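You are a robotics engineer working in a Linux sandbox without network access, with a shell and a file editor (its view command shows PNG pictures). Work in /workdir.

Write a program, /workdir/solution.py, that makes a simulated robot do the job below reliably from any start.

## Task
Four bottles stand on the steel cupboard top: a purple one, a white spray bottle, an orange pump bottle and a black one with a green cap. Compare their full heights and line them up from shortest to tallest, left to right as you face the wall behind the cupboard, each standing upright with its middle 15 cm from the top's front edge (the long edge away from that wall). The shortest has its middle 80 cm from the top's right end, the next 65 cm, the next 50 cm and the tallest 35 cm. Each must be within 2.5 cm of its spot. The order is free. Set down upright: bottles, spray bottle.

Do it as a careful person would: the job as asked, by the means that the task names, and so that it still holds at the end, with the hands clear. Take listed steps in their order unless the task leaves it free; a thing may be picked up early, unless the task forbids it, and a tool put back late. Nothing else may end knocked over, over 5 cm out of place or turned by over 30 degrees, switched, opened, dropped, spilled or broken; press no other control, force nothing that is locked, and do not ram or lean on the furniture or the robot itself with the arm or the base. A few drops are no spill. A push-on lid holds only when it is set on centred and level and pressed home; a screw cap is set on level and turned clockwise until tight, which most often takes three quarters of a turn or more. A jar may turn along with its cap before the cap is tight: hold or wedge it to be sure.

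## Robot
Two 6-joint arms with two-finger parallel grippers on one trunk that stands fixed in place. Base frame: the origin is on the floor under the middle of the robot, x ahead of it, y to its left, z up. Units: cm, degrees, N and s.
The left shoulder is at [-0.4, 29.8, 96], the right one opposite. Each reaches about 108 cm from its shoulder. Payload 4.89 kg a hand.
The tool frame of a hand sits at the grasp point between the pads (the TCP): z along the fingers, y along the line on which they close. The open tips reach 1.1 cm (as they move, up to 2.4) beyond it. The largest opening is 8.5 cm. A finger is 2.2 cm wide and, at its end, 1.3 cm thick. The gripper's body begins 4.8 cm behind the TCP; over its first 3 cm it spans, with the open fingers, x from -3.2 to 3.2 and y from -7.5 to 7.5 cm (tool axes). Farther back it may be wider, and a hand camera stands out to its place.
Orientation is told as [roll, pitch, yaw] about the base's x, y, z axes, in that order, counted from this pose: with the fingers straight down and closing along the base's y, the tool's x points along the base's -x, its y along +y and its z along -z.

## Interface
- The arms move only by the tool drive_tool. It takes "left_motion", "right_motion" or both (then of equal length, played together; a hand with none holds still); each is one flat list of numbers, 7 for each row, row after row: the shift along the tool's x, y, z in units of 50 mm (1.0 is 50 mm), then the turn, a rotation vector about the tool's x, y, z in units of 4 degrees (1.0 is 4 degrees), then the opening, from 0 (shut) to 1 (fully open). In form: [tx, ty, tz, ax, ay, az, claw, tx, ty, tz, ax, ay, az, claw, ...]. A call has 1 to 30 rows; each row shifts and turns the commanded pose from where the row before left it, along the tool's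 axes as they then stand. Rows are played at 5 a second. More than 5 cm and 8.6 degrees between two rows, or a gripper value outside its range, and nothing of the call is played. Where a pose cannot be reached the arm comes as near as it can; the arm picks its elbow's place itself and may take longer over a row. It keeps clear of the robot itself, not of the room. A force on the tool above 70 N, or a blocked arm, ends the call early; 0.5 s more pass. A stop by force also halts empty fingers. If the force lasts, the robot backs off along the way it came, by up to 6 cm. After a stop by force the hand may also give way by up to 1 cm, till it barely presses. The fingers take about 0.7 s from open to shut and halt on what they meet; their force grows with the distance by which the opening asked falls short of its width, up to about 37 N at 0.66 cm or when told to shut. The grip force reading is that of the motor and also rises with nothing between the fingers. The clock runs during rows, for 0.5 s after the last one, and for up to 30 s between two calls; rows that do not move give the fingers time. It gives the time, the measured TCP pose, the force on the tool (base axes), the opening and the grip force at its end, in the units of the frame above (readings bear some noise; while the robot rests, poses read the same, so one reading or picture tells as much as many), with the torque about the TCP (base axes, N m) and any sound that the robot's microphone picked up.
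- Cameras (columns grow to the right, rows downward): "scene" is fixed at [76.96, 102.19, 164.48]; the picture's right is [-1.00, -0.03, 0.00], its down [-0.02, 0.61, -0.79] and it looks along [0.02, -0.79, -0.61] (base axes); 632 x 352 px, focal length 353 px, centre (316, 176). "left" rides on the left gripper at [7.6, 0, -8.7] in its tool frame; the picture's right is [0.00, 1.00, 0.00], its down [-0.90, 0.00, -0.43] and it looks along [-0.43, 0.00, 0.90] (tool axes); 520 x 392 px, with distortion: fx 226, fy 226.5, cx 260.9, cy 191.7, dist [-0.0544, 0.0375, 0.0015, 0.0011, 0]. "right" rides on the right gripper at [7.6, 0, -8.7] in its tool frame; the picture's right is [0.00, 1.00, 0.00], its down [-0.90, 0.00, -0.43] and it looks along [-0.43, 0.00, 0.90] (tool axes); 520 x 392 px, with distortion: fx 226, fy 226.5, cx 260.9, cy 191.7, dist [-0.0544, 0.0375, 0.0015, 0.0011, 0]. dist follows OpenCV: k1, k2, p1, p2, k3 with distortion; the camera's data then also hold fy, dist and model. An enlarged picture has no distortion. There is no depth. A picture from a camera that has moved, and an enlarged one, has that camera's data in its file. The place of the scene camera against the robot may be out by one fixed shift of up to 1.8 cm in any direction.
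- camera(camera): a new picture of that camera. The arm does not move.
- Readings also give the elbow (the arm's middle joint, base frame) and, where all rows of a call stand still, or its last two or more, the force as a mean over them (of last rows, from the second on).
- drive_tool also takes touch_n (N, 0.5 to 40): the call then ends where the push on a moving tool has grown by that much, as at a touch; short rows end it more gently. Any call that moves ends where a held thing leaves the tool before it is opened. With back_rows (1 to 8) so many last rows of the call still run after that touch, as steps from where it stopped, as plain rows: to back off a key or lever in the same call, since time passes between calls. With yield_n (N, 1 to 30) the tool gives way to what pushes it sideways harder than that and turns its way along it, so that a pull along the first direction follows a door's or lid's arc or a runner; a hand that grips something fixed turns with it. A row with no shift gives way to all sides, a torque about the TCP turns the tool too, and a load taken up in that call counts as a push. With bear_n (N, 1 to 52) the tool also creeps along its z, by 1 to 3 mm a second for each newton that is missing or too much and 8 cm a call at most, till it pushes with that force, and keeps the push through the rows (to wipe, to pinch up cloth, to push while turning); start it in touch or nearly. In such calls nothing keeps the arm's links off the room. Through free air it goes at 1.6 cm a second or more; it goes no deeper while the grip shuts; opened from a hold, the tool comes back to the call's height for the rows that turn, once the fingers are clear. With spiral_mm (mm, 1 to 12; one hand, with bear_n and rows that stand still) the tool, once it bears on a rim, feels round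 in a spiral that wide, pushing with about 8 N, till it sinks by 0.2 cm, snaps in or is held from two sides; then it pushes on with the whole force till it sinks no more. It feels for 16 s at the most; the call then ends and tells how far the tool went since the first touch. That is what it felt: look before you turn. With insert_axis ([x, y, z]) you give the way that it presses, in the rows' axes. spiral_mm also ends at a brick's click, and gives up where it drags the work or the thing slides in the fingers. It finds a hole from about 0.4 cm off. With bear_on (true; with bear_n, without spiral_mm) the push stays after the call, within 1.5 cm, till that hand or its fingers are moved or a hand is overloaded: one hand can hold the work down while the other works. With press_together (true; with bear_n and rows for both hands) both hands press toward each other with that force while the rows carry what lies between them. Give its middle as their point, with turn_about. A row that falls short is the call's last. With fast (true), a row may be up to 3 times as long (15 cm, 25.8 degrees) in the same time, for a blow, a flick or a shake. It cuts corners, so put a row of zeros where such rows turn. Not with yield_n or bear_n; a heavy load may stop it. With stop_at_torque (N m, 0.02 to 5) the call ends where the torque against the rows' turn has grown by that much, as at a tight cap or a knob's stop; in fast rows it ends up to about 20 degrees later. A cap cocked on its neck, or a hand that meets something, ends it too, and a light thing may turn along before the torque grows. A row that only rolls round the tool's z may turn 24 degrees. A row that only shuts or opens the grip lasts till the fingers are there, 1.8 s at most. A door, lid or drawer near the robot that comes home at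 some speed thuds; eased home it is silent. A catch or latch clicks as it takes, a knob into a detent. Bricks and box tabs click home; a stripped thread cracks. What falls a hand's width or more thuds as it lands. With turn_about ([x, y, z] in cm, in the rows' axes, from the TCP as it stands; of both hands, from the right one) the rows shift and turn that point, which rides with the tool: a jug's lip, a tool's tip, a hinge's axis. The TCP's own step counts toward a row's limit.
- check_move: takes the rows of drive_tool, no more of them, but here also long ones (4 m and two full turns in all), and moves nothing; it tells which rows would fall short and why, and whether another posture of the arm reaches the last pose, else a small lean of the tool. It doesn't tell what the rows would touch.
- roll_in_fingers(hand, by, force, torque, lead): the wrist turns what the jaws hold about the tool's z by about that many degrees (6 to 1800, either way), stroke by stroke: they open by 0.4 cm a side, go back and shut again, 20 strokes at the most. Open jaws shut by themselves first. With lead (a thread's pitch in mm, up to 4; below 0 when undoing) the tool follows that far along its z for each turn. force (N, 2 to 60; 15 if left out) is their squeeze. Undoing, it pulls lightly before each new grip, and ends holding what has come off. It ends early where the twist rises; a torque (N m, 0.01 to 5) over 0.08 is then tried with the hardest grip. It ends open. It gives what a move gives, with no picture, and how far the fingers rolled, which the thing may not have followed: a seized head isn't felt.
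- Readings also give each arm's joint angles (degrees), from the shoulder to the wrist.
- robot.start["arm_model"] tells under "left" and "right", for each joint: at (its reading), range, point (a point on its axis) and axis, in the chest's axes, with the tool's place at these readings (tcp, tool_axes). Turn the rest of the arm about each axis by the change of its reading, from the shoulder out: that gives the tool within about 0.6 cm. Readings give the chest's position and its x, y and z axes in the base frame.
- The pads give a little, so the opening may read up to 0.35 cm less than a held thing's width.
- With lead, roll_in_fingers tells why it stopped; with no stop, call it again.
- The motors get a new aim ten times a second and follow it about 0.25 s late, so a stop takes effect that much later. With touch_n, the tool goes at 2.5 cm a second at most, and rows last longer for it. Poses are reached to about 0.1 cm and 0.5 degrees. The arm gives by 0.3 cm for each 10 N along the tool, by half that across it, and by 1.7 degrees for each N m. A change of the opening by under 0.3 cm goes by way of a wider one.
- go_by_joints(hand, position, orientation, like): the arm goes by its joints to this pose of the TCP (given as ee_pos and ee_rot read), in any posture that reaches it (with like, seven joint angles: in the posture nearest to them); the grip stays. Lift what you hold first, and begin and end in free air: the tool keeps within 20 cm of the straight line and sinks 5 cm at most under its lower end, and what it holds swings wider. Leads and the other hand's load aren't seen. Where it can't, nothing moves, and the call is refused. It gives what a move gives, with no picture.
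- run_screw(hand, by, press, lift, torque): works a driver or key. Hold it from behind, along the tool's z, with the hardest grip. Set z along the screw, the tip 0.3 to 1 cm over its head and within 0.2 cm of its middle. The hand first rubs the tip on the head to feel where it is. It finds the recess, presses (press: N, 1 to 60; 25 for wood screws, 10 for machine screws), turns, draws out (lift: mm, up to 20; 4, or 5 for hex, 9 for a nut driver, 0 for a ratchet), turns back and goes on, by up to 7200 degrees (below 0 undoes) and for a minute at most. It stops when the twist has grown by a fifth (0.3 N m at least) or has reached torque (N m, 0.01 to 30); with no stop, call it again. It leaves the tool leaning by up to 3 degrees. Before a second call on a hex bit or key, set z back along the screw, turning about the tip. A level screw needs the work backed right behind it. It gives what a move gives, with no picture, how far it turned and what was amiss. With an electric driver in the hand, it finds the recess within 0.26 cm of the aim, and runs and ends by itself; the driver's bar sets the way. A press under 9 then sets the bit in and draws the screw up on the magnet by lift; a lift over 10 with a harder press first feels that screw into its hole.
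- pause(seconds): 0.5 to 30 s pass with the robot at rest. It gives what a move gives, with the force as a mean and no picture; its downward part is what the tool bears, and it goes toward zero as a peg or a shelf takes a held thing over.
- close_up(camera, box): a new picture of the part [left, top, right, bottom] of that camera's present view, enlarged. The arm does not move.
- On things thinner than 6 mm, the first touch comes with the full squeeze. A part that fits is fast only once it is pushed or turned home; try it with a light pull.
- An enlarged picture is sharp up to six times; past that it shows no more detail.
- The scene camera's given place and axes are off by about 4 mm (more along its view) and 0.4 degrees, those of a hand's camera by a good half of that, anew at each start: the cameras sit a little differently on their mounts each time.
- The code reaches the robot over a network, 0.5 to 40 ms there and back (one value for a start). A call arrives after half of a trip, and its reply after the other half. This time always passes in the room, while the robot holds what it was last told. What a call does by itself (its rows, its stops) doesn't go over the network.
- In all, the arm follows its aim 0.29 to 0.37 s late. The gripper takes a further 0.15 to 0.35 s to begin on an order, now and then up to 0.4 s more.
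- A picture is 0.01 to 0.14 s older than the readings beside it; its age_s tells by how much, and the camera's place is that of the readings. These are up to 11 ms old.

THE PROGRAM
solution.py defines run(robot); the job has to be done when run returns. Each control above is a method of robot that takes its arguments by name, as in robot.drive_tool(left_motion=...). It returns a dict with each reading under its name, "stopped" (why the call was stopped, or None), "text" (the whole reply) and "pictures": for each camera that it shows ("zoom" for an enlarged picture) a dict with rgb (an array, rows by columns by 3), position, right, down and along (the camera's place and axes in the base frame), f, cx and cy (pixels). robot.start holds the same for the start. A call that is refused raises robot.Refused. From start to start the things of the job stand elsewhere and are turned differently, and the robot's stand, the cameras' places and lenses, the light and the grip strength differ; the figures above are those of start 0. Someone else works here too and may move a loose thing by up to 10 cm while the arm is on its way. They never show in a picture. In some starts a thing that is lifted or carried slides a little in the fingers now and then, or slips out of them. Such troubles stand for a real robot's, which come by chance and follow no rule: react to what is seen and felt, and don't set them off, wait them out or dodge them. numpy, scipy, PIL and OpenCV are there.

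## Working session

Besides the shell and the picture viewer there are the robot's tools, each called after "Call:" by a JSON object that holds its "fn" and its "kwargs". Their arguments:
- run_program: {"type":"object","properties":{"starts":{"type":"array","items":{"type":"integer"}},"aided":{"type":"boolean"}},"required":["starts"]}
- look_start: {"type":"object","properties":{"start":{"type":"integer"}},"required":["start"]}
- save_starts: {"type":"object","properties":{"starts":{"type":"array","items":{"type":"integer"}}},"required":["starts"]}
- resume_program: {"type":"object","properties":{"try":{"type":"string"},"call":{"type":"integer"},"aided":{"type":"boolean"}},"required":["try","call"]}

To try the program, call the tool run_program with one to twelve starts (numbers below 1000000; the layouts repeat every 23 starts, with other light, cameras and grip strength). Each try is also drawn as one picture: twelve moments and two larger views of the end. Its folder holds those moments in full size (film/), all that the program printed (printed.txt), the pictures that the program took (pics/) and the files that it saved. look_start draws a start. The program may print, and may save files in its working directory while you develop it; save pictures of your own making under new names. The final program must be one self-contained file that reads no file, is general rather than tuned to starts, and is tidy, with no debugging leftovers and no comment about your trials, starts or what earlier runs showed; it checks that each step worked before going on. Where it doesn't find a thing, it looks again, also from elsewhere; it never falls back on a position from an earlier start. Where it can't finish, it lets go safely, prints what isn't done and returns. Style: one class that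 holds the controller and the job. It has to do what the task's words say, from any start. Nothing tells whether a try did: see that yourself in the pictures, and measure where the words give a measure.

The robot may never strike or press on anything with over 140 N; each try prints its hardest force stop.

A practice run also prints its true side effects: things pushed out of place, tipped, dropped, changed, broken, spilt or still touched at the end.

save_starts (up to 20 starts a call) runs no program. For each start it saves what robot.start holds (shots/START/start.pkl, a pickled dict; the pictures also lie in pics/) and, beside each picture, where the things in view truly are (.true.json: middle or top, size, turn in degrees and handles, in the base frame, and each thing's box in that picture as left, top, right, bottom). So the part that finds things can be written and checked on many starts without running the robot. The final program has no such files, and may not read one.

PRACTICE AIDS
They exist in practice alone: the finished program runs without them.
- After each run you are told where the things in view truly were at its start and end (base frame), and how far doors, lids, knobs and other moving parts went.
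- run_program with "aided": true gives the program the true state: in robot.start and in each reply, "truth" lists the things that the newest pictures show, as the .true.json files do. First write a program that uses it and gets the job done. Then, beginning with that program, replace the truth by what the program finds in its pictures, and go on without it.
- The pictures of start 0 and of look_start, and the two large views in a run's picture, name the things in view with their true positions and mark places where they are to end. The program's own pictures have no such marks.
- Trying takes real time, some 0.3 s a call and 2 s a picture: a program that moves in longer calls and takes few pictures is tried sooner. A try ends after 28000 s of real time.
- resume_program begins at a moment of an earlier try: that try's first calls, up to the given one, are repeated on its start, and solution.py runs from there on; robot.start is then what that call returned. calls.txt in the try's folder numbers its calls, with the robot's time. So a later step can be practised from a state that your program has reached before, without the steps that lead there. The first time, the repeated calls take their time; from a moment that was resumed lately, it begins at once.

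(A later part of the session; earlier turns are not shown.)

View /workdir/runs/016_start13/film.png

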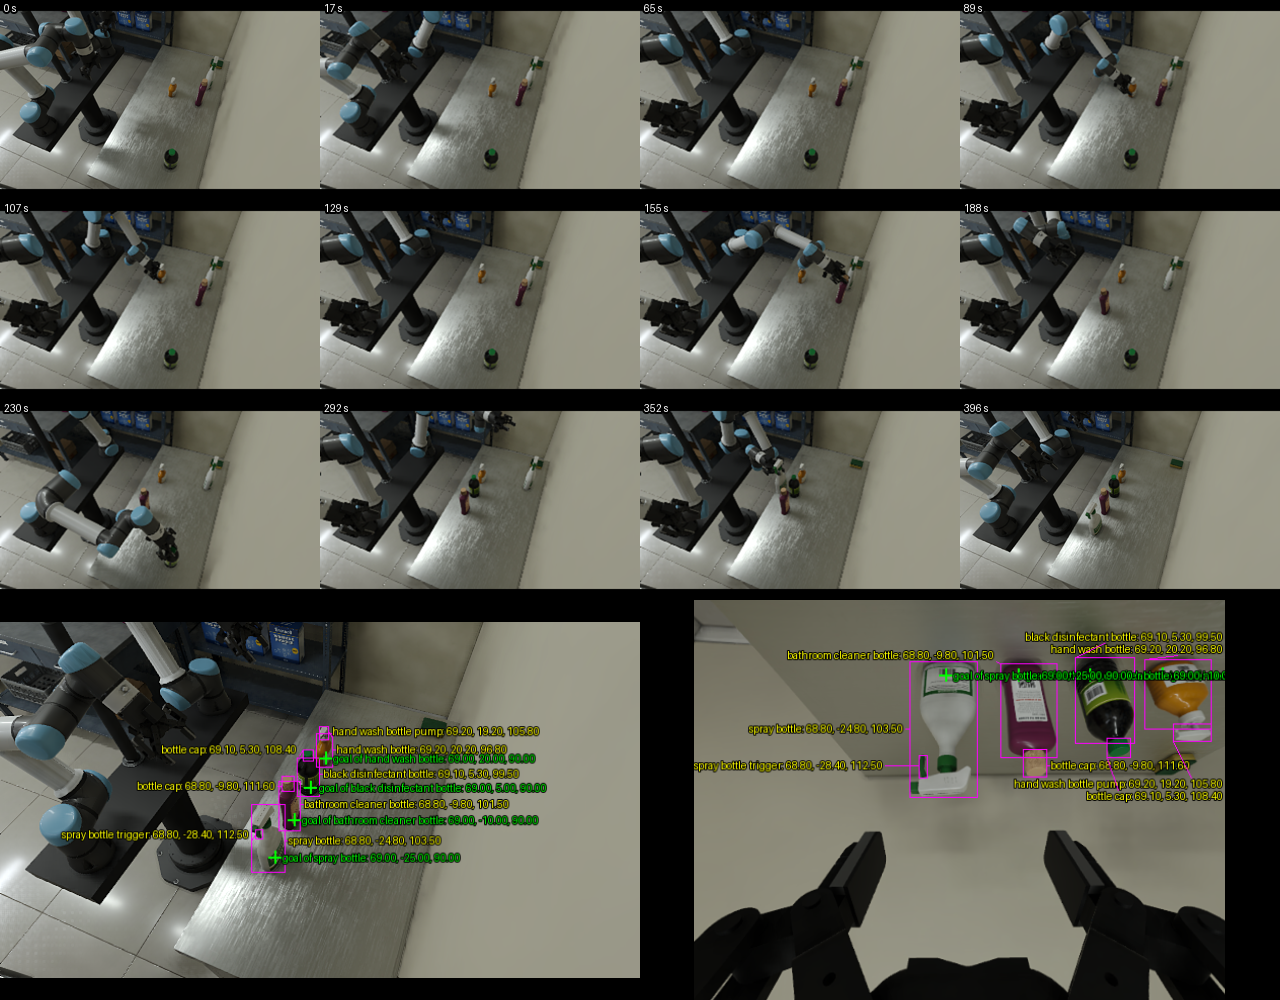

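Call:
{"fn": "run_program", "kwargs": {"starts": [12,15,17,18,20,21,22,101,202,303,404,505], "aided": true}}

```text
start 12: the program ran to its end; ended at 417 s after 260 calls; force stops 0; side effects: none; picture: runs/017_start12/film.png
truly, at the start (base frame, cm): hand wash bottle middle [90.8, -1.6, 96.8], turned 90.0 degrees; steel cupboard top top [84.2, 0.0, 90.0], turned -90.0 degrees; black disinfectant bottle middle [73.5, -37.3, 99.5], turned -114.0 degrees; bathroom cleaner bottle middle [76.6, 32.0, 101.5], turned 90.0 degrees; spray bottle middle [103.1, 16.7, 103.5], turned 90.0 degrees; bottle cap middle [76.6, 32.0, 111.6], turned 90.0 degrees; bottle cap middle [73.5, -37.3, 108.4], turned -114.0 degrees
truly, at the end (base frame, cm): hand wash bottle middle [69.0, 20.2, 96.8], turned 89.0 degrees; steel cupboard top top [84.2, 0.0, 90.0], turned -90.0 degrees; black disinfectant bottle middle [68.9, 5.1, 99.5], turned -114.0 degrees; bathroom cleaner bottle middle [69.2, -9.7, 101.5], turned 89.0 degrees; spray bottle middle [68.9, -24.8, 103.5], turned 100.0 degrees; spray bottle trigger middle [69.5, -28.4, 112.5], turned to -0.0 degrees (shut 0.0, open 20.0); bottle cap middle [69.2, -9.7, 111.6], turned 89.0 degrees; hand wash bottle pump middle [69.0, 19.2, 105.8], slid to -0.0 (shut 0.0, open 1.3); bottle cap middle [68.9, 5.1, 108.4], turned -114.0 degrees
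truly, parts that move: hand wash bottle pump slides from 0 (shut) to 13 (open) mm: -0 at the start, -0 to -0 on the way, -0 at the end; spray bottle trigger turns from 0 (shut) to 20 (open) degrees: -0 at the start, -0 to -0 on the way, -0 at the end; left steel cupboard sliding door slides from 0 (shut) to 440 (open) mm: 0 at the start, 0 to 0 on the way, 0 at the end

start 15: the program ran to its end; ended at 404 s after 260 calls; force stops 0; side effects: none; picture: runs/017_start15/film.png
truly, at the start (base frame, cm): hand wash bottle middle [91.1, -24.4, 96.8], turned 90.0 degrees; steel cupboard top top [89.2, 10.0, 90.0], turned -90.0 degrees; black disinfectant bottle middle [101.5, -7.9, 99.5], turned -83.0 degrees; bathroom cleaner bottle middle [105.0, 35.2, 101.5], turned 90.0 degrees; spray bottle middle [83.4, -9.0, 103.5], turned 90.0 degrees
truly, at the end (base frame, cm): hand wash bottle middle [74.2, 30.1, 96.8], turned 90.0 degrees; steel cupboard top top [89.2, 10.0, 90.0], turned -90.0 degrees; black disinfectant bottle middle [74.1, 14.8, 99.5], turned -103.0 degrees; bathroom cleaner bottle middle [74.1, 0.0, 101.5], turned 90.0 degrees; spray bottle middle [74.0, -15.1, 103.5], turned 90.0 degrees; spray bottle trigger middle [74.0, -18.7, 112.5], turned to -0.0 degrees (shut 0.0, open 20.0); bottle cap middle [74.1, 14.8, 108.4], turned -103.0 degrees; hand wash bottle pump middle [74.2, 29.1, 105.8], slid to -0.0 (shut 0.0, open 1.3); bottle cap middle [74.1, 0.0, 111.6], turned 90.0 degrees
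truly, parts that move: spray bottle trigger turns from 0 (shut) to 20 (open) degrees: -0 at the start, -0 to -0 on the way, -0 at the end; hand wash bottle pump slides from 0 (shut) to 13 (open) mm: -0 at the start, -0 to -0 on the way, -0 at the end; left steel cupboard sliding door slides from 0 (shut) to 440 (open) mm: 0 at the start, 0 to 0 on the way, 0 at the end

start 17: the program ran to its end; ended at 524 s after 305 calls; force stops 0; side effects: none; picture: runs/017_start17/film.png
truly, at the start (base frame, cm): hand wash bottle middle [91.9, -3.5, 96.8], turned 90.0 degrees; steel cupboard top top [84.2, 0.0, 90.0], turned -90.0 degrees; black disinfectant bottle middle [70.3, -34.5, 99.5], turned -80.0 degrees; bathroom cleaner bottle middle [66.6, 44.1, 101.5], turned 90.0 degrees; spray bottle middle [60.7, -1.9, 103.5], turned 90.0 degrees; spray bottle trigger middle [60.7, -5.5, 112.5], turned to -0.0 degrees (shut 0.0, open 20.0); bottle cap middle [70.3, -34.5, 108.4], turned -80.0 degrees; bottle cap middle [66.6, 44.1, 111.6], turned 90.0 degrees
truly, at the end (base frame, cm): hand wash bottle middle [69.0, 20.1, 96.8], turned 91.0 degrees; steel cupboard top top [84.2, 0.0, 90.0], turned -90.0 degrees; black disinfectant bottle middle [69.0, 5.1, 99.5], turned -80.0 degrees; bathroom cleaner bottle middle [69.1, -10.0, 101.5], turned 90.0 degrees; spray bottle middle [68.7, -24.9, 103.5], turned 90.0 degrees; spray bottle trigger middle [68.7, -28.6, 112.5], turned to -0.0 degrees (shut 0.0, open 20.0); bottle cap middle [69.1, -10.0, 111.6], turned 90.0 degrees; hand wash bottle pump middle [69.1, 19.1, 105.8], slid to -0.0 (shut 0.0, open 1.3); bottle cap middle [69.0, 5.1, 108.4], turned -80.0 degrees
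truly, parts that move: spray bottle trigger turns from 0 (shut) to 20 (open) degrees: -0 at the start, -0 to -0 on the way, -0 at the end; hand wash bottle pump slides from 0 (shut) to 13 (open) mm: -0 at the start, -0 to -0 on the way, -0 at the end; left steel cupboard sliding door slides from 0 (shut) to 440 (open) mm: 0 at the start, 0 to 0 on the way, 0 at the end

start 18: the program ran to its end; ended at 360 s after 231 calls; force stops 0; side effects: none; picture: runs/017_start18/film.png
truly, at the start (base frame, cm): hand wash bottle middle [99.0, 4.1, 96.8], turned 90.0 degrees; steel cupboard top top [84.2, 10.0, 90.0], turned -90.0 degrees; black disinfectant bottle middle [69.5, -28.4, 99.5], turned -86.0 degrees; bathroom cleaner bottle middle [100.0, 25.2, 101.5], turned 90.0 degrees; spray bottle middle [78.9, 27.2, 103.5], turned 90.0 degrees; spray bottle trigger middle [78.9, 23.6, 112.5], turned to -0.0 degrees (shut 0.0, open 20.0); bottle cap middle [69.5, -28.4, 108.4], turned -86.0 degrees
truly, at the end (base frame, cm): hand wash bottle middle [69.2, 30.0, 96.8], turned 91.0 degrees; steel cupboard top top [84.2, 10.0, 90.0], turned -90.0 degrees; black disinfectant bottle middle [69.2, 15.0, 99.5], turned -87.0 degrees; bathroom cleaner bottle middle [69.5, 0.0, 101.5], turned 90.0 degrees; spray bottle middle [69.1, -15.1, 103.5], turned 80.0 degrees; spray bottle trigger middle [68.4, -18.7, 112.5], turned to -0.0 degrees (shut 0.0, open 20.0); bottle cap middle [69.2, 15.0, 108.4], turned -87.0 degrees; hand wash bottle pump middle [69.2, 29.0, 105.8], slid to -0.0 (shut 0.0, open 1.3); bottle cap middle [69.5, 0.0, 111.6], turned 90.0 degrees
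truly, parts that move: spray bottle trigger turns from 0 (shut) to 20 (open) degrees: -0 at the start, -0 to -0 on the way, -0 at the end; hand wash bottle pump slides from 0 (shut) to 13 (open) mm: -0 at the start, -0 to -0 on the way, -0 at the end; left steel cupboard sliding door slides from 0 (shut) to 440 (open) mm: 0 at the start, 0 to 0 on the way, 0 at the end

start 20: the program ran to its end; ended at 371 s after 233 calls; force stops 0; side effects: none; picture: runs/017_start20/film.png
truly, at the start (base frame, cm): hand wash bottle middle [75.7, -8.0, 96.8], turned 90.0 degrees; steel cupboard top top [84.2, 0.0, 90.0], turned -90.0 degrees; black disinfectant bottle middle [92.0, -14.9, 99.5], turned -15.0 degrees; bathroom cleaner bottle middle [95.3, 31.3, 101.5], turned 90.0 degrees; spray bottle middle [85.1, 18.0, 103.5], turned 90.0 degrees; spray bottle trigger middle [85.1, 14.4, 112.5], turned to -0.0 degrees (shut 0.0, open 20.0); hand wash bottle pump middle [75.7, -9.0, 105.8], slid to -0.0 (shut 0.0, open 1.3)
truly, at the end (base frame, cm): hand wash bottle middle [69.2, 20.0, 96.8], turned 89.0 degrees; steel cupboard top top [84.2, 0.0, 90.0], turned -90.0 degrees; black disinfectant bottle middle [69.1, 4.9, 99.5], turned -14.0 degrees; bathroom cleaner bottle middle [68.9, -10.0, 101.5], turned 90.0 degrees; spray bottle middle [68.6, -25.3, 103.5], turned 89.0 degrees; spray bottle trigger middle [68.6, -29.0, 112.5], turned to -0.0 degrees (shut 0.0, open 20.0); bottle cap middle [68.9, -10.0, 111.6], turned 90.0 degrees; hand wash bottle pump middle [69.2, 19.0, 105.8], slid to -0.0 (shut 0.0, open 1.3); bottle cap middle [69.1, 4.9, 108.4], turned -14.0 degrees
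truly, parts that move: spray bottle trigger turns from 0 (shut) to 20 (open) degrees: -0 at the start, -0 to -0 on the way, -0 at the end; hand wash bottle pump slides from 0 (shut) to 13 (open) mm: -0 at the start, -0 to -0 on the way, -0 at the end; left steel cupboard sliding door slides from 0 (shut) to 440 (open) mm: 0 at the start, 0 to 0 on the way, 0 at the end

start 21: the program ran to its end; ended at 402 s after 256 calls; force stops 0; side effects: none; picture: runs/017_start21/film.png
truly, at the start (base frame, cm): hand wash bottle middle [74.5, 12.0, 96.8], turned 90.0 degrees; steel cupboard top top [84.2, 0.0, 90.0], turned -90.0 degrees; black disinfectant bottle middle [73.5, -23.5, 99.5], turned -162.0 degrees; bathroom cleaner bottle middle [81.9, 35.7, 101.5], turned 90.0 degrees; spray bottle middle [101.3, 12.8, 103.5], turned 90.0 degrees; bottle cap middle [73.5, -23.5, 108.4], turned -162.0 degrees; hand wash bottle pump middle [74.5, 11.0, 105.8], slid to -0.0 (shut 0.0, open 1.3); bottle cap middle [81.9, 35.7, 111.6], turned 90.0 degrees
truly, at the end (base frame, cm): hand wash bottle middle [69.0, 19.7, 96.8], turned 90.0 degrees; steel cupboard top top [84.2, 0.0, 90.0], turned -90.0 degrees; black disinfectant bottle middle [68.8, 4.6, 99.5], turned -162.0 degrees; bathroom cleaner bottle middle [69.1, -10.3, 101.5], turned 90.0 degrees; spray bottle middle [68.8, -25.5, 103.5], turned 97.0 degrees; spray bottle trigger middle [69.3, -29.1, 112.5], turned to -0.0 degrees (shut 0.0, open 20.0); bottle cap middle [69.1, -10.3, 111.6], turned 90.0 degrees; hand wash bottle pump middle [69.0, 18.8, 105.8], slid to -0.0 (shut 0.0, open 1.3); bottle cap middle [68.8, 4.6, 108.4], turned -162.0 degrees
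truly, parts that move: hand wash bottle pump slides from 0 (shut) to 13 (open) mm: -0 at the start, -0 to -0 on the way, -0 at the end; spray bottle trigger turns from 0 (shut) to 20 (open) degrees: -0 at the start, -0 to -0 on the way, -0 at the end; left steel cupboard sliding door slides from 0 (shut) to 440 (open) mm: 0 at the start, 0 to 0 on the way, 0 at the end

start 22: the program ran to its end; ended at 412 s after 264 calls; force stops 0; side effects: none; picture: runs/017_start22/film.png
truly, at the start (base frame, cm): hand wash bottle middle [99.1, 11.3, 96.8], turned 90.0 degrees; steel cupboard top top [89.2, 5.0, 90.0], turned -90.0 degrees; black disinfectant bottle middle [94.2, -24.1, 99.5], turned -139.0 degrees; bathroom cleaner bottle middle [75.8, 37.5, 101.5], turned 90.0 degrees; spray bottle middle [107.1, 15.7, 103.5], turned 90.0 degrees; bottle cap middle [75.8, 37.5, 111.6], turned 90.0 degrees
truly, at the end (base frame, cm): hand wash bottle middle [74.0, 25.1, 96.8], turned 90.0 degrees; steel cupboard top top [89.2, 5.0, 90.0], turned -90.0 degrees; black disinfectant bottle middle [73.9, 10.1, 99.5], turned -138.0 degrees; bathroom cleaner bottle middle [74.2, -5.1, 101.5], turned 90.0 degrees; spray bottle middle [72.2, -20.0, 103.5], turned 92.0 degrees; spray bottle trigger middle [72.4, -23.7, 112.5], turned to -0.0 degrees (shut 0.0, open 20.0); hand wash bottle pump middle [74.0, 24.1, 105.8], slid to -0.0 (shut 0.0, open 1.3); bottle cap middle [73.9, 10.1, 108.4], turned -138.0 degrees; bottle cap middle [74.2, -5.1, 111.6], turned 90.0 degrees
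truly, parts that move: hand wash bottle pump slides from 0 (shut) to 13 (open) mm: -0 at the start, -0 to -0 on the way, -0 at the end; spray bottle trigger turns from 0 (shut) to 20 (open) degrees: -0 at the start, -0 to 0.6 on the way, -0 at the end; left steel cupboard sliding door slides from 0 (shut) to 440 (open) mm: 0 at the start, 0 to 0 on the way, 0 at the end

start 101: the program ran to its end; ended at 500 s after 313 calls; force stops 0; side effects: none; picture: runs/017_start101/film.png
truly, at the start (base frame, cm): hand wash bottle middle [97.3, -20.4, 96.8], turned 90.0 degrees; steel cupboard top top [89.2, 0.0, 90.0], turned -90.0 degrees; black disinfectant bottle middle [76.9, -28.6, 99.5], turned 60.0 degrees; bathroom cleaner bottle middle [70.5, 32.7, 101.5], turned 90.0 degrees; spray bottle middle [84.0, 13.0, 103.5], turned 90.0 degrees; bottle cap middle [70.5, 32.7, 111.6], turned 90.0 degrees; bottle cap middle [76.9, -28.6, 108.4], turned 60.0 degrees; spray bottle trigger middle [84.0, 9.4, 112.5], turned to -0.0 degrees (shut 0.0, open 20.0)
truly, at the end (base frame, cm): hand wash bottle middle [73.9, 20.0, 96.8], turned 85.0 degrees; steel cupboard top top [89.2, 0.0, 90.0], turned -90.0 degrees; black disinfectant bottle middle [74.1, 4.9, 99.5], turned 61.0 degrees; bathroom cleaner bottle middle [74.1, -10.2, 101.5], turned 90.0 degrees; spray bottle middle [73.8, -25.1, 103.5], turned 100.0 degrees; spray bottle trigger middle [74.5, -28.7, 112.5], turned to -0.0 degrees (shut 0.0, open 20.0); bottle cap middle [74.1, -10.2, 111.6], turned 90.0 degrees; hand wash bottle pump middle [73.8, 19.0, 105.8], slid to -0.0 (shut 0.0, open 1.3); bottle cap middle [74.1, 4.9, 108.4], turned 61.0 degrees
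truly, parts that move: spray bottle trigger turns from 0 (shut) to 20 (open) degrees: -0 at the start, -0 to -0 on the way, -0 at the end; hand wash bottle pump slides from 0 (shut) to 13 (open) mm: -0 at the start, -0 to -0 on the way, -0 at the end; left steel cupboard sliding door slides from 0 (shut) to 440 (open) mm: 0 at the start, 0 to 0 on the way, 0 at the end

start 202: the program ran to its end; ended at 390 s after 243 calls; force stops 0; side effects: none; picture: runs/017_start202/film.png
truly, at the start (base frame, cm): hand wash bottle middle [99.0, 4.1, 96.8], turned 90.0 degrees; steel cupboard top top [84.2, 10.0, 90.0], turned -90.0 degrees; black disinfectant bottle middle [69.5, -28.4, 99.5], turned -86.0 degrees; bathroom cleaner bottle middle [100.0, 25.2, 101.5], turned 90.0 degrees; spray bottle middle [78.9, 27.2, 103.5], turned 90.0 degrees; spray bottle trigger middle [78.9, 23.6, 112.5], turned to -0.0 degrees (shut 0.0, open 20.0); bottle cap middle [69.5, -28.4, 108.4], turned -86.0 degrees
truly, at the end (base frame, cm): hand wash bottle middle [68.8, 30.2, 96.8], turned 113.0 degrees; steel cupboard top top [84.2, 10.0, 90.0], turned -90.0 degrees; black disinfectant bottle middle [69.1, 15.0, 99.5], turned -85.0 degrees; bathroom cleaner bottle middle [69.2, -0.1, 101.5], turned 90.0 degrees; spray bottle middle [68.8, -15.1, 103.5], turned 80.0 degrees; spray bottle trigger middle [68.1, -18.7, 112.5], turned to -0.0 degrees (shut 0.0, open 20.0); bottle cap middle [69.1, 15.0, 108.4], turned -85.0 degrees; hand wash bottle pump middle [69.2, 29.3, 105.8], slid to -0.0 (shut 0.0, open 1.3); bottle cap middle [69.2, -0.1, 111.6], turned 90.0 degrees
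truly, parts that move: spray bottle trigger turns from 0 (shut) to 20 (open) degrees: -0 at the start, -0 to -0 on the way, -0 at the end; hand wash bottle pump slides from 0 (shut) to 13 (open) mm: -0 at the start, -0 to -0 on the way, -0 at the end; left steel cupboard sliding door slides from 0 (shut) to 440 (open) mm: 0 at the start, 0 to 0 on the way, 0 at the end

start 303: the program ran to its end; ended at 397 s after 247 calls; force stops 0; side effects: none; picture: runs/017_start303/film.png
truly, at the start (base frame, cm): hand wash bottle middle [83.9, 0.2, 96.8], turned 90.0 degrees; steel cupboard top top [89.2, 10.0, 90.0], turned -90.0 degrees; black disinfectant bottle middle [105.5, -10.4, 99.5], turned -20.0 degrees; bathroom cleaner bottle middle [96.8, 32.4, 101.5], turned 90.0 degrees; spray bottle middle [104.3, 15.2, 103.5], turned 90.0 degrees; hand wash bottle pump middle [83.9, -0.8, 105.8], slid to -0.0 (shut 0.0, open 1.3)
truly, at the end (base frame, cm): hand wash bottle middle [74.4, 29.9, 96.8], turned 89.0 degrees; steel cupboard top top [89.2, 10.0, 90.0], turned -90.0 degrees; black disinfectant bottle middle [73.9, 14.9, 99.5], turned -40.0 degrees; bathroom cleaner bottle middle [74.1, 0.0, 101.5], turned 90.0 degrees; spray bottle middle [73.9, -15.2, 103.5], turned 90.0 degrees; spray bottle trigger middle [73.8, -18.9, 112.5], turned to -0.0 degrees (shut 0.0, open 20.0); bottle cap middle [73.9, 14.9, 108.4], turned -40.0 degrees; hand wash bottle pump middle [74.4, 28.9, 105.8], slid to -0.0 (shut 0.0, open 1.3); bottle cap middle [74.1, 0.0, 111.6], turned 90.0 degrees
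truly, parts that move: hand wash bottle pump slides from 0 (shut) to 13 (open) mm: -0 at the start, -0 to -0 on the way, -0 at the end; spray bottle trigger turns from 0 (shut) to 20 (open) degrees: -0 at the start, -0 to -0 on the way, -0 at the end; left steel cupboard sliding door slides from 0 (shut) to 440 (open) mm: 0 at the start, 0 to 0 on the way, 0 at the end

start 404: the program ran to its end; ended at 391 s after 246 calls; force stops 0; side effects: none; picture: runs/017_start404/film.png
truly, at the start (base frame, cm): hand wash bottle middle [80.8, 10.7, 96.8], turned 90.0 degrees; steel cupboard top top [84.2, 0.0, 90.0], turned -90.0 degrees; black disinfectant bottle middle [96.3, -37.4, 99.5], turned -168.0 degrees; bathroom cleaner bottle middle [100.8, 10.3, 101.5], turned 90.0 degrees; spray bottle middle [103.3, 27.7, 103.5], turned 90.0 degrees; hand wash bottle pump middle [80.8, 9.7, 105.8], slid to -0.0 (shut 0.0, open 1.3)
truly, at the end (base frame, cm): hand wash bottle middle [68.9, 20.1, 96.8], turned 89.0 degrees; steel cupboard top top [84.2, 0.0, 90.0], turned -90.0 degrees; black disinfectant bottle middle [68.8, 5.0, 99.5], turned -168.0 degrees; bathroom cleaner bottle middle [69.1, -9.9, 101.5], turned 90.0 degrees; spray bottle middle [68.8, -24.9, 103.5], turned 90.0 degrees; spray bottle trigger middle [68.8, -28.6, 112.5], turned to -0.0 degrees (shut 0.0, open 20.0); bottle cap middle [69.1, -9.9, 111.6], turned 90.0 degrees; hand wash bottle pump middle [68.9, 19.1, 105.8], slid to -0.0 (shut 0.0, open 1.3); bottle cap middle [68.8, 5.0, 108.4], turned -168.0 degrees
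truly, parts that move: hand wash bottle pump slides from 0 (shut) to 13 (open) mm: -0 at the start, -0 to -0 on the way, -0 at the end; spray bottle trigger turns from 0 (shut) to 20 (open) degrees: -0 at the start, -0 to -0 on the way, -0 at the end; left steel cupboard sliding door slides from 0 (shut) to 440 (open) mm: 0 at the start, 0 to 0 on the way, 0 at the end

start 505: the program ran to its end; ended at 301 s after 183 calls; force stops 0; side effects: spray tipped; picture: runs/017_start505/film.png
truly, at the start (base frame, cm): hand wash bottle middle [99.1, 11.3, 96.8], turned 90.0 degrees; steel cupboard top top [89.2, 5.0, 90.0], turned -90.0 degrees; black disinfectant bottle middle [94.2, -24.1, 99.5], turned -139.0 degrees; bathroom cleaner bottle middle [75.8, 37.5, 101.5], turned 90.0 degrees; spray bottle middle [107.1, 15.7, 103.5], turned 90.0 degrees; bottle cap middle [75.8, 37.5, 111.6], turned 90.0 degrees
truly, at the end (base frame, cm): hand wash bottle middle [99.1, 11.1, 96.8], turned 90.0 degrees; steel cupboard top top [89.2, 5.0, 90.0], turned -90.0 degrees; black disinfectant bottle middle [73.6, 10.0, 99.5], turned -138.0 degrees; bathroom cleaner bottle middle [74.1, -5.1, 101.5], turned 90.0 degrees; spray bottle middle [104.5, 19.3, 92.7], turned 82.0 degrees; bottle cap middle [73.6, 10.0, 108.4], turned -138.0 degrees; bottle cap middle [74.1, -5.1, 111.6], turned 90.0 degrees
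truly, parts that move: hand wash bottle pump slides from 0 (shut) to 13 (open) mm: -0 at the start, -0 to -0 on the way, -0 at the end; spray bottle trigger turns from 0 (shut) to 20 (open) degrees: -0 at the start, -0 to -0 on the way, -0 at the end
```

```bash
cd /workdir; grep -E '!!!|The |SUMM|Not|Stopped' runs/017_start*/printed.txt | cut -c1-260; echo; grep -v '^ *$' runs/017_start505/printed.txt | cut -c1-220
```

```text
runs/017_start101/printed.txt:The pump bottle has slid in the fingers by 3.6 cm; gripping it anew.
runs/017_start101/printed.txt:The pump bottle has slid in the fingers by 1.0 cm; gripping it anew.
runs/017_start101/printed.txt:The bottles stand in their row.
runs/017_start101/printed.txt:SUMMARY t 499.7 pics 137 ['pumpe(0.1 0.0 5)', 'blacke(-0.0 0.1 0)', 'purplee(-0.0 0.2 0)', 'spraye(0.2 0.1 -10)']
runs/017_start12/printed.txt:The bottles stand in their row.
runs/017_start12/printed.txt:SUMMARY t 416.5 pics 116 ['pumpe(-0.0 -0.1 1)', 'blacke(0.1 0.0 0)', 'purplee(-0.1 -0.2 1)', 'spraye(0.3 -0.1 -10)']
runs/017_start15/printed.txt:The bottles stand in their row.
runs/017_start15/printed.txt:SUMMARY t 404.4 pics 118 ['pumpe(-0.2 -0.1 0)', 'blacke(-0.0 0.2 0)', 'purplee(-0.0 0.0 0)', 'spraye(0.0 0.1 0)']
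runs/017_start17/printed.txt:The bottles stand in their row.
runs/017_start17/printed.txt:SUMMARY t 523.8 pics 125 ['pumpe(0.0 -0.1 -1)', 'blacke(0.0 -0.1 0)', 'purplee(-0.0 0.0 0)', 'spraye(0.3 -0.1 0)']
runs/017_start18/printed.txt:The bottles stand in their row.
runs/017_start18/printed.txt:SUMMARY t 359.5 pics 100 ['pumpe(0.1 0.0 -1)', 'blacke(0.1 0.0 0)', 'purplee(-0.2 0.0 0)', 'spraye(0.2 0.1 10)']
runs/017_start20/printed.txt:The bottles stand in their row.
runs/017_start20/printed.txt:SUMMARY t 370.8 pics 100 ['pumpe(-0.2 0.0 1)', 'blacke(-0.0 0.1 0)', 'purplee(0.1 0.0 0)', 'spraye(0.5 0.3 1)']
runs/017_start202/printed.txt:The pump bottle has slid in the fingers by 4.0 cm; gripping it anew.
runs/017_start202/printed.txt:The bottles stand in their row.
runs/017_start202/printed.txt:SUMMARY t 389.9 pics 103 ['pumpe(0.2 -0.2 -23)', 'blacke(-0.0 0.0 0)', 'purplee(-0.2 0.1 0)', 'spraye(0.2 0.1 10)']
runs/017_start21/printed.txt:The spray bottle has slid in the fingers by 0.5 cm; gripping it anew.
runs/017_start21/printed.txt:The spray bottle has slid in the fingers by 0.3 cm; gripping it anew.
runs/017_start21/printed.txt:The bottles stand in their row.
runs/017_start21/printed.txt:SUMMARY t 401.8 pics 108 ['pumpe(0.0 0.1 0)', 'blacke(0.2 0.2 0)', 'purplee(-0.0 0.1 0)', 'spraye(0.2 0.2 -7)']
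runs/017_start22/printed.txt:The spray bottle has slid in the fingers by 0.4 cm; gripping it anew.
runs/017_start22/printed.txt:The spray bottle has slid in the fingers by 0.2 cm; gripping it anew.
runs/017_start22/printed.txt:The bottles stand in their row.
runs/017_start22/printed.txt:SUMMARY t 412.4 pics 112 ['pumpe(0.0 -0.1 0)', 'blacke(0.1 -0.1 0)', 'purplee(-0.2 0.1 0)', 'spraye(1.8 0.0 -2)']
runs/017_start303/printed.txt:The bottles stand in their row.
runs/017_start303/printed.txt:SUMMARY t 396.8 pics 110 ['pumpe(-0.4 0.1 1)', 'blacke(0.1 0.1 0)', 'purplee(-0.0 0.0 0)', 'spraye(0.1 0.2 0)']
runs/017_start404/printed.txt:The bottles stand in their row.
runs/017_start404/printed.txt:SUMMARY t 391.4 pics 108 ['pumpe(0.1 -0.1 1)', 'blacke(0.2 0.0 0)', 'purplee(-0.0 -0.1 0)', 'spraye(0.2 -0.1 0)']
runs/017_start505/printed.txt:The spray bottle has slipped out of the fingers.
runs/017_start505/printed.txt:Not done: pump, spray not set upright on its spot.
runs/017_start505/printed.txt:SUMMARY t 300.5 pics 76 ['pumpe(-25.0 13.9 0)', 'blacke(0.5 0.0 0)', 'purplee(-0.0 0.1 0)', 'spraye(-30.5 -39.3 8) tilt91']

  locate 6 ['purplee(-0.0 -0.1 -1)', 'blacke(0.1 0.0 0)', 'spraye(-0.3 0.0 1)', 'pumpe(0.0 -0.0 -1)', 'sponge[107.   50.3   9.1]']
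Heights: pump 16.7 cm, black 19.1 cm, purple 23.3 cm, spray 27.0 cm
STOCK top 90.0 corner [ 59. -55.] [0. 0.] ang -0.00 120.0 {'left': [-0.4, -0.06, 0.21], 'right': [0.06, 0.02, -0.18]} ['purplee(-0.0 -0.1 -1)', 'blacke(0.1 0.0 0)', 'spraye(-0.3 0.0 1)', 'pumpe(0.0 -0.0 -1)', 'sponge[107
MOVE t=33.7 black right 32 0.0 22.0 cost 42 [ 94.3 -24.1   0. ] -> [74. 10.  0.]
   sight 22.0 e(0.3 -0.0 0) shift 0.3 p 0.49 c 0.03 pro 3223 
   sight 15.0 e(0.4 -0.0 0) shift 0.1 p 0.51 c 0.03 pro 4916 
   sight 9.0 e(0.4 0.0 0) shift 0.0 p 0.55 c 0.03 pro 7769 
   sight 5.5 e(0.3 0.0 0) shift 0.1 p 0.58 c 0.02 pro 10408 
   sight 0.0 e(0.3 0.0 0) shift 0.0 p 0.53 c 0.01 pro 17234 
   hang 0.1 gap 3.05 Fz 0.0 true 0.0 e(0.3 0.0 0)
   hang 0.3 gap 3.05 Fz -4.9 true 0.2 e(0.5 0.0 0)
   hang 0.2 gap 3.05 Fz -6.2 true 0.1 e(0.5 -0.0 0)
   hang 0.1 gap 3.05 Fz -6.8 true 0.0 e(0.5 0.0 0)
   down 0.08 [74. 10.] t 117.8
   sight 22.0 e(0.3 -0.1 0) shift 0.2 p 0.48 c 0.03 pro 3205 
  locate 2 ['purplee(-0.1 -0.1 0)', 'blacke(0.0 -0.0 0)', 'spraye(0.0 0.2 -3)', 'pumpe(0.3 -0.1 -3)', 'sponge[ 106.6   50.1 -161.6]']
MOVE t=132.1 purple left 32 0.0 22.0 cost 58 [  75.8   37.4 -181.3] -> [74. -5.  0.]
   sight 22.0 e(0.1 -0.1 -1) shift 0.1 p 0.87 c 0.02 pro 7066 
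   sight 15.0 e(0.1 -0.1 -1) shift 0.0 p 0.88 c 0.02 pro 9705 
   sight 9.0 e(0.0 -0.1 -1) shift 0.1 p 0.90 c 0.02 pro 14356 
   sight 5.5 e(-0.0 -0.1 -2) shift 0.1 p 0.57 c 0.01 pro 12231 
   sight 0.0 e(-0.0 -0.1 -2) shift 0.0 p 0.64 c 0.01 pro 25938 
   hang 0.1 gap 3.57 Fz -0.3 true 0.0 e(-0.0 -0.1 -2)
   hang 0.1 gap 3.57 Fz -4.6 true 0.1 e(0.1 -0.1 -2)
   hang 0.2 gap 3.57 Fz -5.8 true 0.1 e(0.0 -0.0 -2)
   hang 0.0 gap 3.57 Fz -5.3 true -0.1 e(-0.0 -0.2 -2)
   hang 0.1 gap 3.57 Fz -5.0 true 0.1 e(0.0 0.0 -2)
   down -0.03 [74. -5.] t 198.5
   sight 22.0 e(0.1 -0.1 0) shift 0.2 p 0.88 c 0.01 pro 7049 
  locate 2 ['purplee(0.1 -0.0 1)', 'blacke(0.0 -0.0 0)', 'spraye(0.0 0.2 -4)', 'pumpe(0.5 -0.1 -7)', 'sponge[106.8  50.3  15. ]']
MOVE t=212.9 spray left 22 -10.0 22.0 cost 239 [106.8  15.7   0.5] -> [ 74. -20. -10.]
   sight 22.0 e(0.4 0.0 -1) shift 0.6 p 0.62 c 0.09 pro 7357 
   sight 15.0 e(0.4 0.0 -4) shift 0.1 p 0.64 c 0.12 pro 11295 
   sight 9.0 e(0.3 0.0 -3) shift 0.1 p 0.68 c 0.14 pro 17927 
   sight 5.5 e(0.3 0.1 -4) shift 0.1 p 0.65 c 0.16 pro 23344 
   sight 0.0 e(0.2 0.2 -4) shift 0.1 p 0.05 c 0.01 pro 2704 
   hang 0.0 gap 3.07 Fz 0.9 true 0.0 e(0.3 0.2 -4)
   hang 0.1 gap 3.07 Fz -7.2 true 0.0 e(0.3 0.1 -4)
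   hang 0.1 gap 3.07 Fz -8.0 true 0.1 e(0.2 0.1 -3)
   hang 0.0 gap 3.07 Fz -7.7 true 0.0 e(0.3 0.2 -3)
   down None [90.6 24.3] t 262.5
The spray bottle has slipped out of the fingers.
  locate 2 ['purplee(0.1 -0.0 1)', 'blacke(0.1 -0.1 0)', 'pumpe(0.2 -0.1 -11)', 'sponge[ 106.9   50.4 -165.8]']
  locate 6 ['purplee(0.1 -0.0 0)', 'blacke(-0.0 -0.0 0)', 'pumpe(0.1 -0.1 -6)', 'sponge[ 107.    50.2 -174.1]']
Not done: pump, spray not set upright on its spot.
SUMMARY t 300.5 pics 76 ['pumpe(-25.0 13.9 0)', 'blacke(0.5 0.0 0)', 'purplee(-0.0 0.1 0)', 'spraye(-30.5 -39.3 8) tilt91']
```

View /workdir/runs/017_start505/film.png

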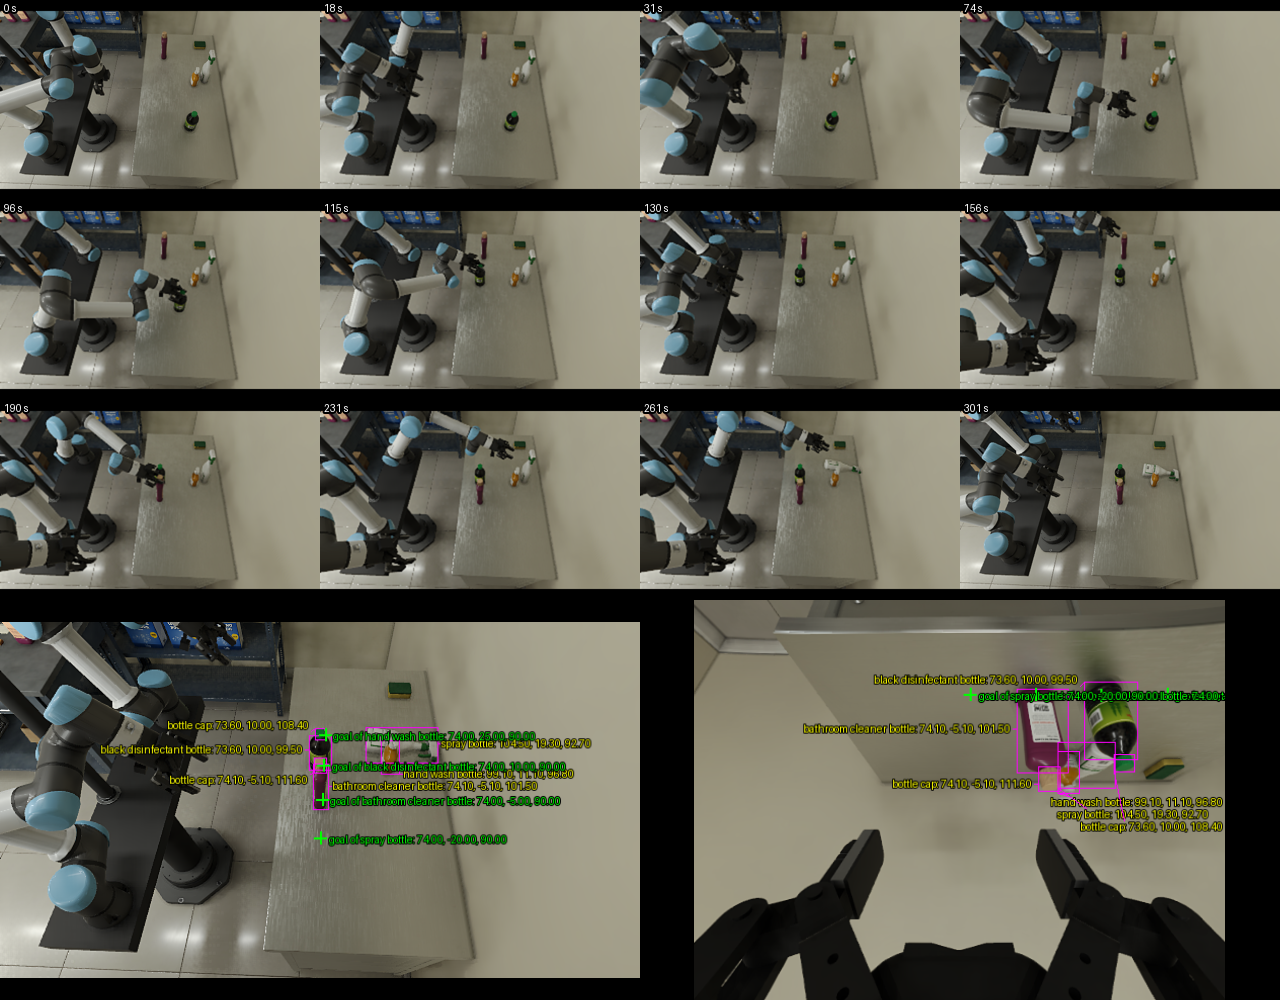

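```bash
cd /workdir && ls runs | tr '\n' ' '; echo; for f in runs/01[3-7]_start*/printed.txt; do awk -v f=$f '/^MOVE/{m=$0} /slid in|slipped/{print f, substr(m,1,40), "|", $0}' $f; done | cut -c1-170; echo; grep -h '^MOVE.*spray' runs/01[3-7]_start*/printed.txt | awk '{print $5}' | sort | uniq -c; sed -n 140,160p runs/017_start505/calls.txt | cut -c1-250; cat src/exp_drop.py
```

```text
003_start20 004_start20 005_start1 005_start20 006_start20 007_start20 008_start0 008_start10 008_start16 008_start17 008_start2 008_start20 008_start4 008_start9 009_start10 009_start16 009_start5 009_start8 010_start10 010_start16 010_start2 010_start20 010_start5 010_start8 011_start11 011_start12 011_start13 011_start14 011_start15 011_start16 011_start2 011_start3 011_start5 011_start6 011_start7 011_start8 012_start0 012_start3 013_start0 013_start1 013_start16 013_start19 013_start3 013_start5 014_start1 014_start10 014_start11 014_start12 014_start13 014_start14 014_start2 014_start4 014_start6 014_start7 014_start8 014_start9 015_start13 016_start1 016_start11 016_start13 016_start14 016_start2 016_start7 017_start101 017_start12 017_start15 017_start17 017_start18 017_start20 017_start202 017_start21 017_start22 017_start303 017_start404 017_start505 
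runs/013_start16/printed.txt MOVE t=34.6 pump right 38 0.0 22.0 cost  | The pump bottle has slid in the fingers by 3.6 cm; gripping it anew.
runs/013_start16/printed.txt MOVE t=508.4 purple left 45 0.0 22.0 cos | The purple bottle has slid in the fingers by 3.7 cm; gripping it anew.
runs/013_start19/printed.txt MOVE t=33.4 pump left 38 0.0 22.0 cost 4 | The pump bottle has slid in the fingers by 3.6 cm; gripping it anew.
runs/013_start19/printed.txt MOVE t=228.6 black right 58 0.0 22.0 cos | The black bottle has slid in the fingers by 0.3 cm; gripping it anew.
runs/013_start3/printed.txt MOVE t=207.8 pump right 38 0.0 22.0 cost | The pump bottle has slid in the fingers by 2.4 cm; gripping it anew.
runs/013_start3/printed.txt MOVE t=207.8 pump right 38 0.0 22.0 cost | The pump bottle has slid in the fingers by 1.4 cm; gripping it anew.
runs/013_start3/printed.txt MOVE t=393.5 purple right 32 0.0 22.0 co | The purple bottle has slipped out of the fingers.
runs/014_start14/printed.txt MOVE t=33.0 spray right 3 0.0 22.0 cost  | The spray bottle has slipped out of the fingers.
runs/014_start14/printed.txt MOVE t=122.2 spray right 3 0.0 22.0 cost | The spray bottle has slipped out of the fingers.
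runs/014_start14/printed.txt MOVE t=257.6 spray right 3 0.0 22.0 cost | The spray bottle has slid in the fingers by 0.5 cm; gripping it anew.
runs/014_start14/printed.txt MOVE t=558.0 black right 58 0.0 22.0 cos | The black bottle has slid in the fingers by 1.5 cm; gripping it anew.
runs/014_start14/printed.txt MOVE t=558.0 black right 58 0.0 22.0 cos | The black bottle has slid in the fingers by 0.4 cm; gripping it anew.
runs/014_start14/printed.txt MOVE t=558.0 black right 58 0.0 22.0 cos | The black bottle has slipped out of the fingers.
runs/016_start14/printed.txt MOVE t=200.7 black right 32 0.0 22.0 cos | The black bottle has slid in the fingers by 2.0 cm; gripping it anew.
runs/016_start2/printed.txt MOVE t=341.4 black right 58 -20.0 22.0 c | The black bottle has slid in the fingers by 0.3 cm; gripping it anew.
runs/017_start101/printed.txt MOVE t=375.6 pump right 38 0.0 22.0 cost | The pump bottle has slid in the fingers by 3.6 cm; gripping it anew.
runs/017_start101/printed.txt MOVE t=375.6 pump right 38 0.0 22.0 cost | The pump bottle has slid in the fingers by 1.0 cm; gripping it anew.
runs/017_start202/printed.txt MOVE t=215.2 pump left 38 -20.0 22.0 cos | The pump bottle has slid in the fingers by 4.0 cm; gripping it anew.
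runs/017_start21/printed.txt MOVE t=260.1 spray left 3 -30.0 22.0 cos | The spray bottle has slid in the fingers by 0.5 cm; gripping it anew.
runs/017_start21/printed.txt MOVE t=260.1 spray left 3 -30.0 22.0 cos | The spray bottle has slid in the fingers by 0.3 cm; gripping it anew.
runs/017_start22/printed.txt MOVE t=205.9 spray left 22 -10.0 22.0 co | The spray bottle has slid in the fingers by 0.4 cm; gripping it anew.
runs/017_start22/printed.txt MOVE t=205.9 spray left 22 -10.0 22.0 co | The spray bottle has slid in the fingers by 0.2 cm; gripping it anew.
runs/017_start505/printed.txt MOVE t=212.9 spray left 22 -10.0 22.0 co | The spray bottle has slipped out of the fingers.

      8 12
      8 22
     43 3
140 236.3 s drive_tool
141 236.3 s camera
142 236.5 s camera
143 238.1 s drive_tool
144 240.1 s drive_tool
145 240.2 s camera
146 240.3 s camera
147 242.4 s drive_tool
148 244.1 s drive_tool
149 246.0 s drive_tool
150 246.1 s camera
151 248.3 s drive_tool
152 248.3 s camera
153 248.5 s camera
154 251.8 s drive_tool
155 251.8 s camera
156 252.0 s camera
157 256.6 s drive_tool
158 256.7 s camera
159 256.8 s camera
160 260.9 s drive_tool
    def drops(self,name,variant,n=3):
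        THINGS[name].update(variant); th=THINGS[name]; self.cache={}
        self.places={k:self.true_place(k) for k in BOTTLES}
        if any(self.tr(k)['tilt']>20 for k in BOTTLES): return
        m=self.best_move(name,self.places,self.goals[name])
        print('VARIANT',name,variant, m and (m['hand'],m['tilt'],m['yaw']))
        if not m: return
        hand,tilt,yaw=m['hand'],m['tilt'],m['yaw']; other='left' if hand=='right' else 'right'
        self.move(other,self.rest_pose(other))
        place=self.places[name]; others={k:v for k,v in self.places.items() if k!=name}
        way=self.way_in(hand,name,place,tilt,yaw,m['run_up'])
        for p,step in ((way[1],3.5),(way[2],3.),(way[3],1.5)): self.move(hand,p,step)
        self.look(hand,'in'); self.st(hand,name,'in')
        self.grip(hand,name,tilt)
        path=self.straighten(hand,m['carry'],others,(name,place[2]-yaw))
        legs=list(self.sample(path,9.))[1:]; done=0
        for q in legs:
            if self.pose[hand][2]<q[2]+2: self.move(hand,self.shifted(hand,up=q[2]+LIFT-self.pose[hand][2]),0.8)
            q=q.copy(); q[2]+=LIFT; q[5]=0
            if done>=n:
                self.move(hand,q,1.); continue
            w=self.state[hand+'_finger_gap']+0.17
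            poses=np.linspace(self.pose[hand],q,19)[1:]; poses[:,5]=0; poses[11:,5]=w
            self.call('drive_tool',**self.rows(hand,poses)); self.pose[hand],self.aim[hand]=poses[-1],(poses[-1,:3],self.tool_axes(poses[-1]))
            self.look(hand,'drop:'+name); self.st(hand,name,'DROP'); done+=1
            self.set_gap(hand,0.); self.call('pause',seconds=.5); self.look(hand,'caught:'+name); self.st(hand,name,'caught')
            if self.tr(name)['tilt']>30: print('   !!! FELL'); self.set_gap(hand,OPEN); self.move(hand,self.shifted(hand,up=20)); break
            if self.tr(name)['foot_top_z'][0]>90.2: self.move(hand,self.shifted(hand,up=90-self.tr(name)['foot_top_z'][0]),0.4)
            self.set_gap(hand,min(OPEN,th['neck']+1.0));  self.call('pause',seconds=.8); self.look(hand,'regrip:'+name); self.st(hand,name,'opened')
            if self.tr(name)['tilt']>30: print('   !!! FELL2'); self.set_gap(hand,OPEN); self.move(hand,self.shifted(hand,up=20)); break
            h=self.pose[hand].copy(); h[2]=q[2]-LIFT; self.move(hand,h,0.5,touch_n=3.); self.call('pause',seconds=.5); self.look(hand,'low:'+name); self.st(hand,name,'lowered')
            g=self.grip_pose(name,self.true_place(name),tilt,self.pose[hand][4],self.pose[hand][5])
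            self.move(hand,g,0.5); self.set_gap(hand,0.); self.look(hand,'shut:'+name); self.st(hand,name,'reshut')
        else:
            self.move(hand,self.shifted(hand,up=self.top+th['grips'][tilt]-self.pose[hand][2]),0.4)
            if th['dip']:
                self.set_gap(hand,3.8); self.move(hand,self.shifted(hand,up=-0.5,gap=4.2),0.3); self.move(hand,self.shifted(hand,up=0.5-th['dip'],gap=th['gap']),0.3)
            else: self.set_gap(hand,th['gap'])
            out=self.way_in(hand,name,m['target'],tilt,path[-1][4],m['run_out'])
            self.move(hand,out[2],2.); self.look(hand,'out:'+name); self.st(hand,name,'out'); self.move(hand,out[1])
        self.move(hand,self.survey_pose(hand)); self.survey()
    def run(self):
        self.T={}; self.log=[]; self.held=None; self.update_truth(self.robot.start)
        try:
            for h in SIDE:
                self.move(h,self.shifted(h,up=135-self.pose[h][2])); self.move(h,self.survey_pose(h))
            self.survey()
            top=self.T['steel cupboard top']['top']; self.corner=np.array([top[0]-30.2,top[1]-60]); self.inward=np.array([1.,0]); self.leftward=np.array([0,1.]); self.length=120.
            self.goals={n:self.spot(a) for n,a in zip(['pump','black','purple','spray'],SPOTS_FROM_RIGHT)}
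            for name,variant in VARIANTS: self.drops(name,variant)
        finally:
            print((' '*99+chr(10))*40)
            import pickle; pickle.dump(self.log,open('log.pkl','wb'))
NAMES={'hand wash bottle':'pump','black disinfectant bottle':'black','bathroom cleaner bottle':'purple','spray bottle':'spray'}
def run(robot): BottleRow(robot).run()
```

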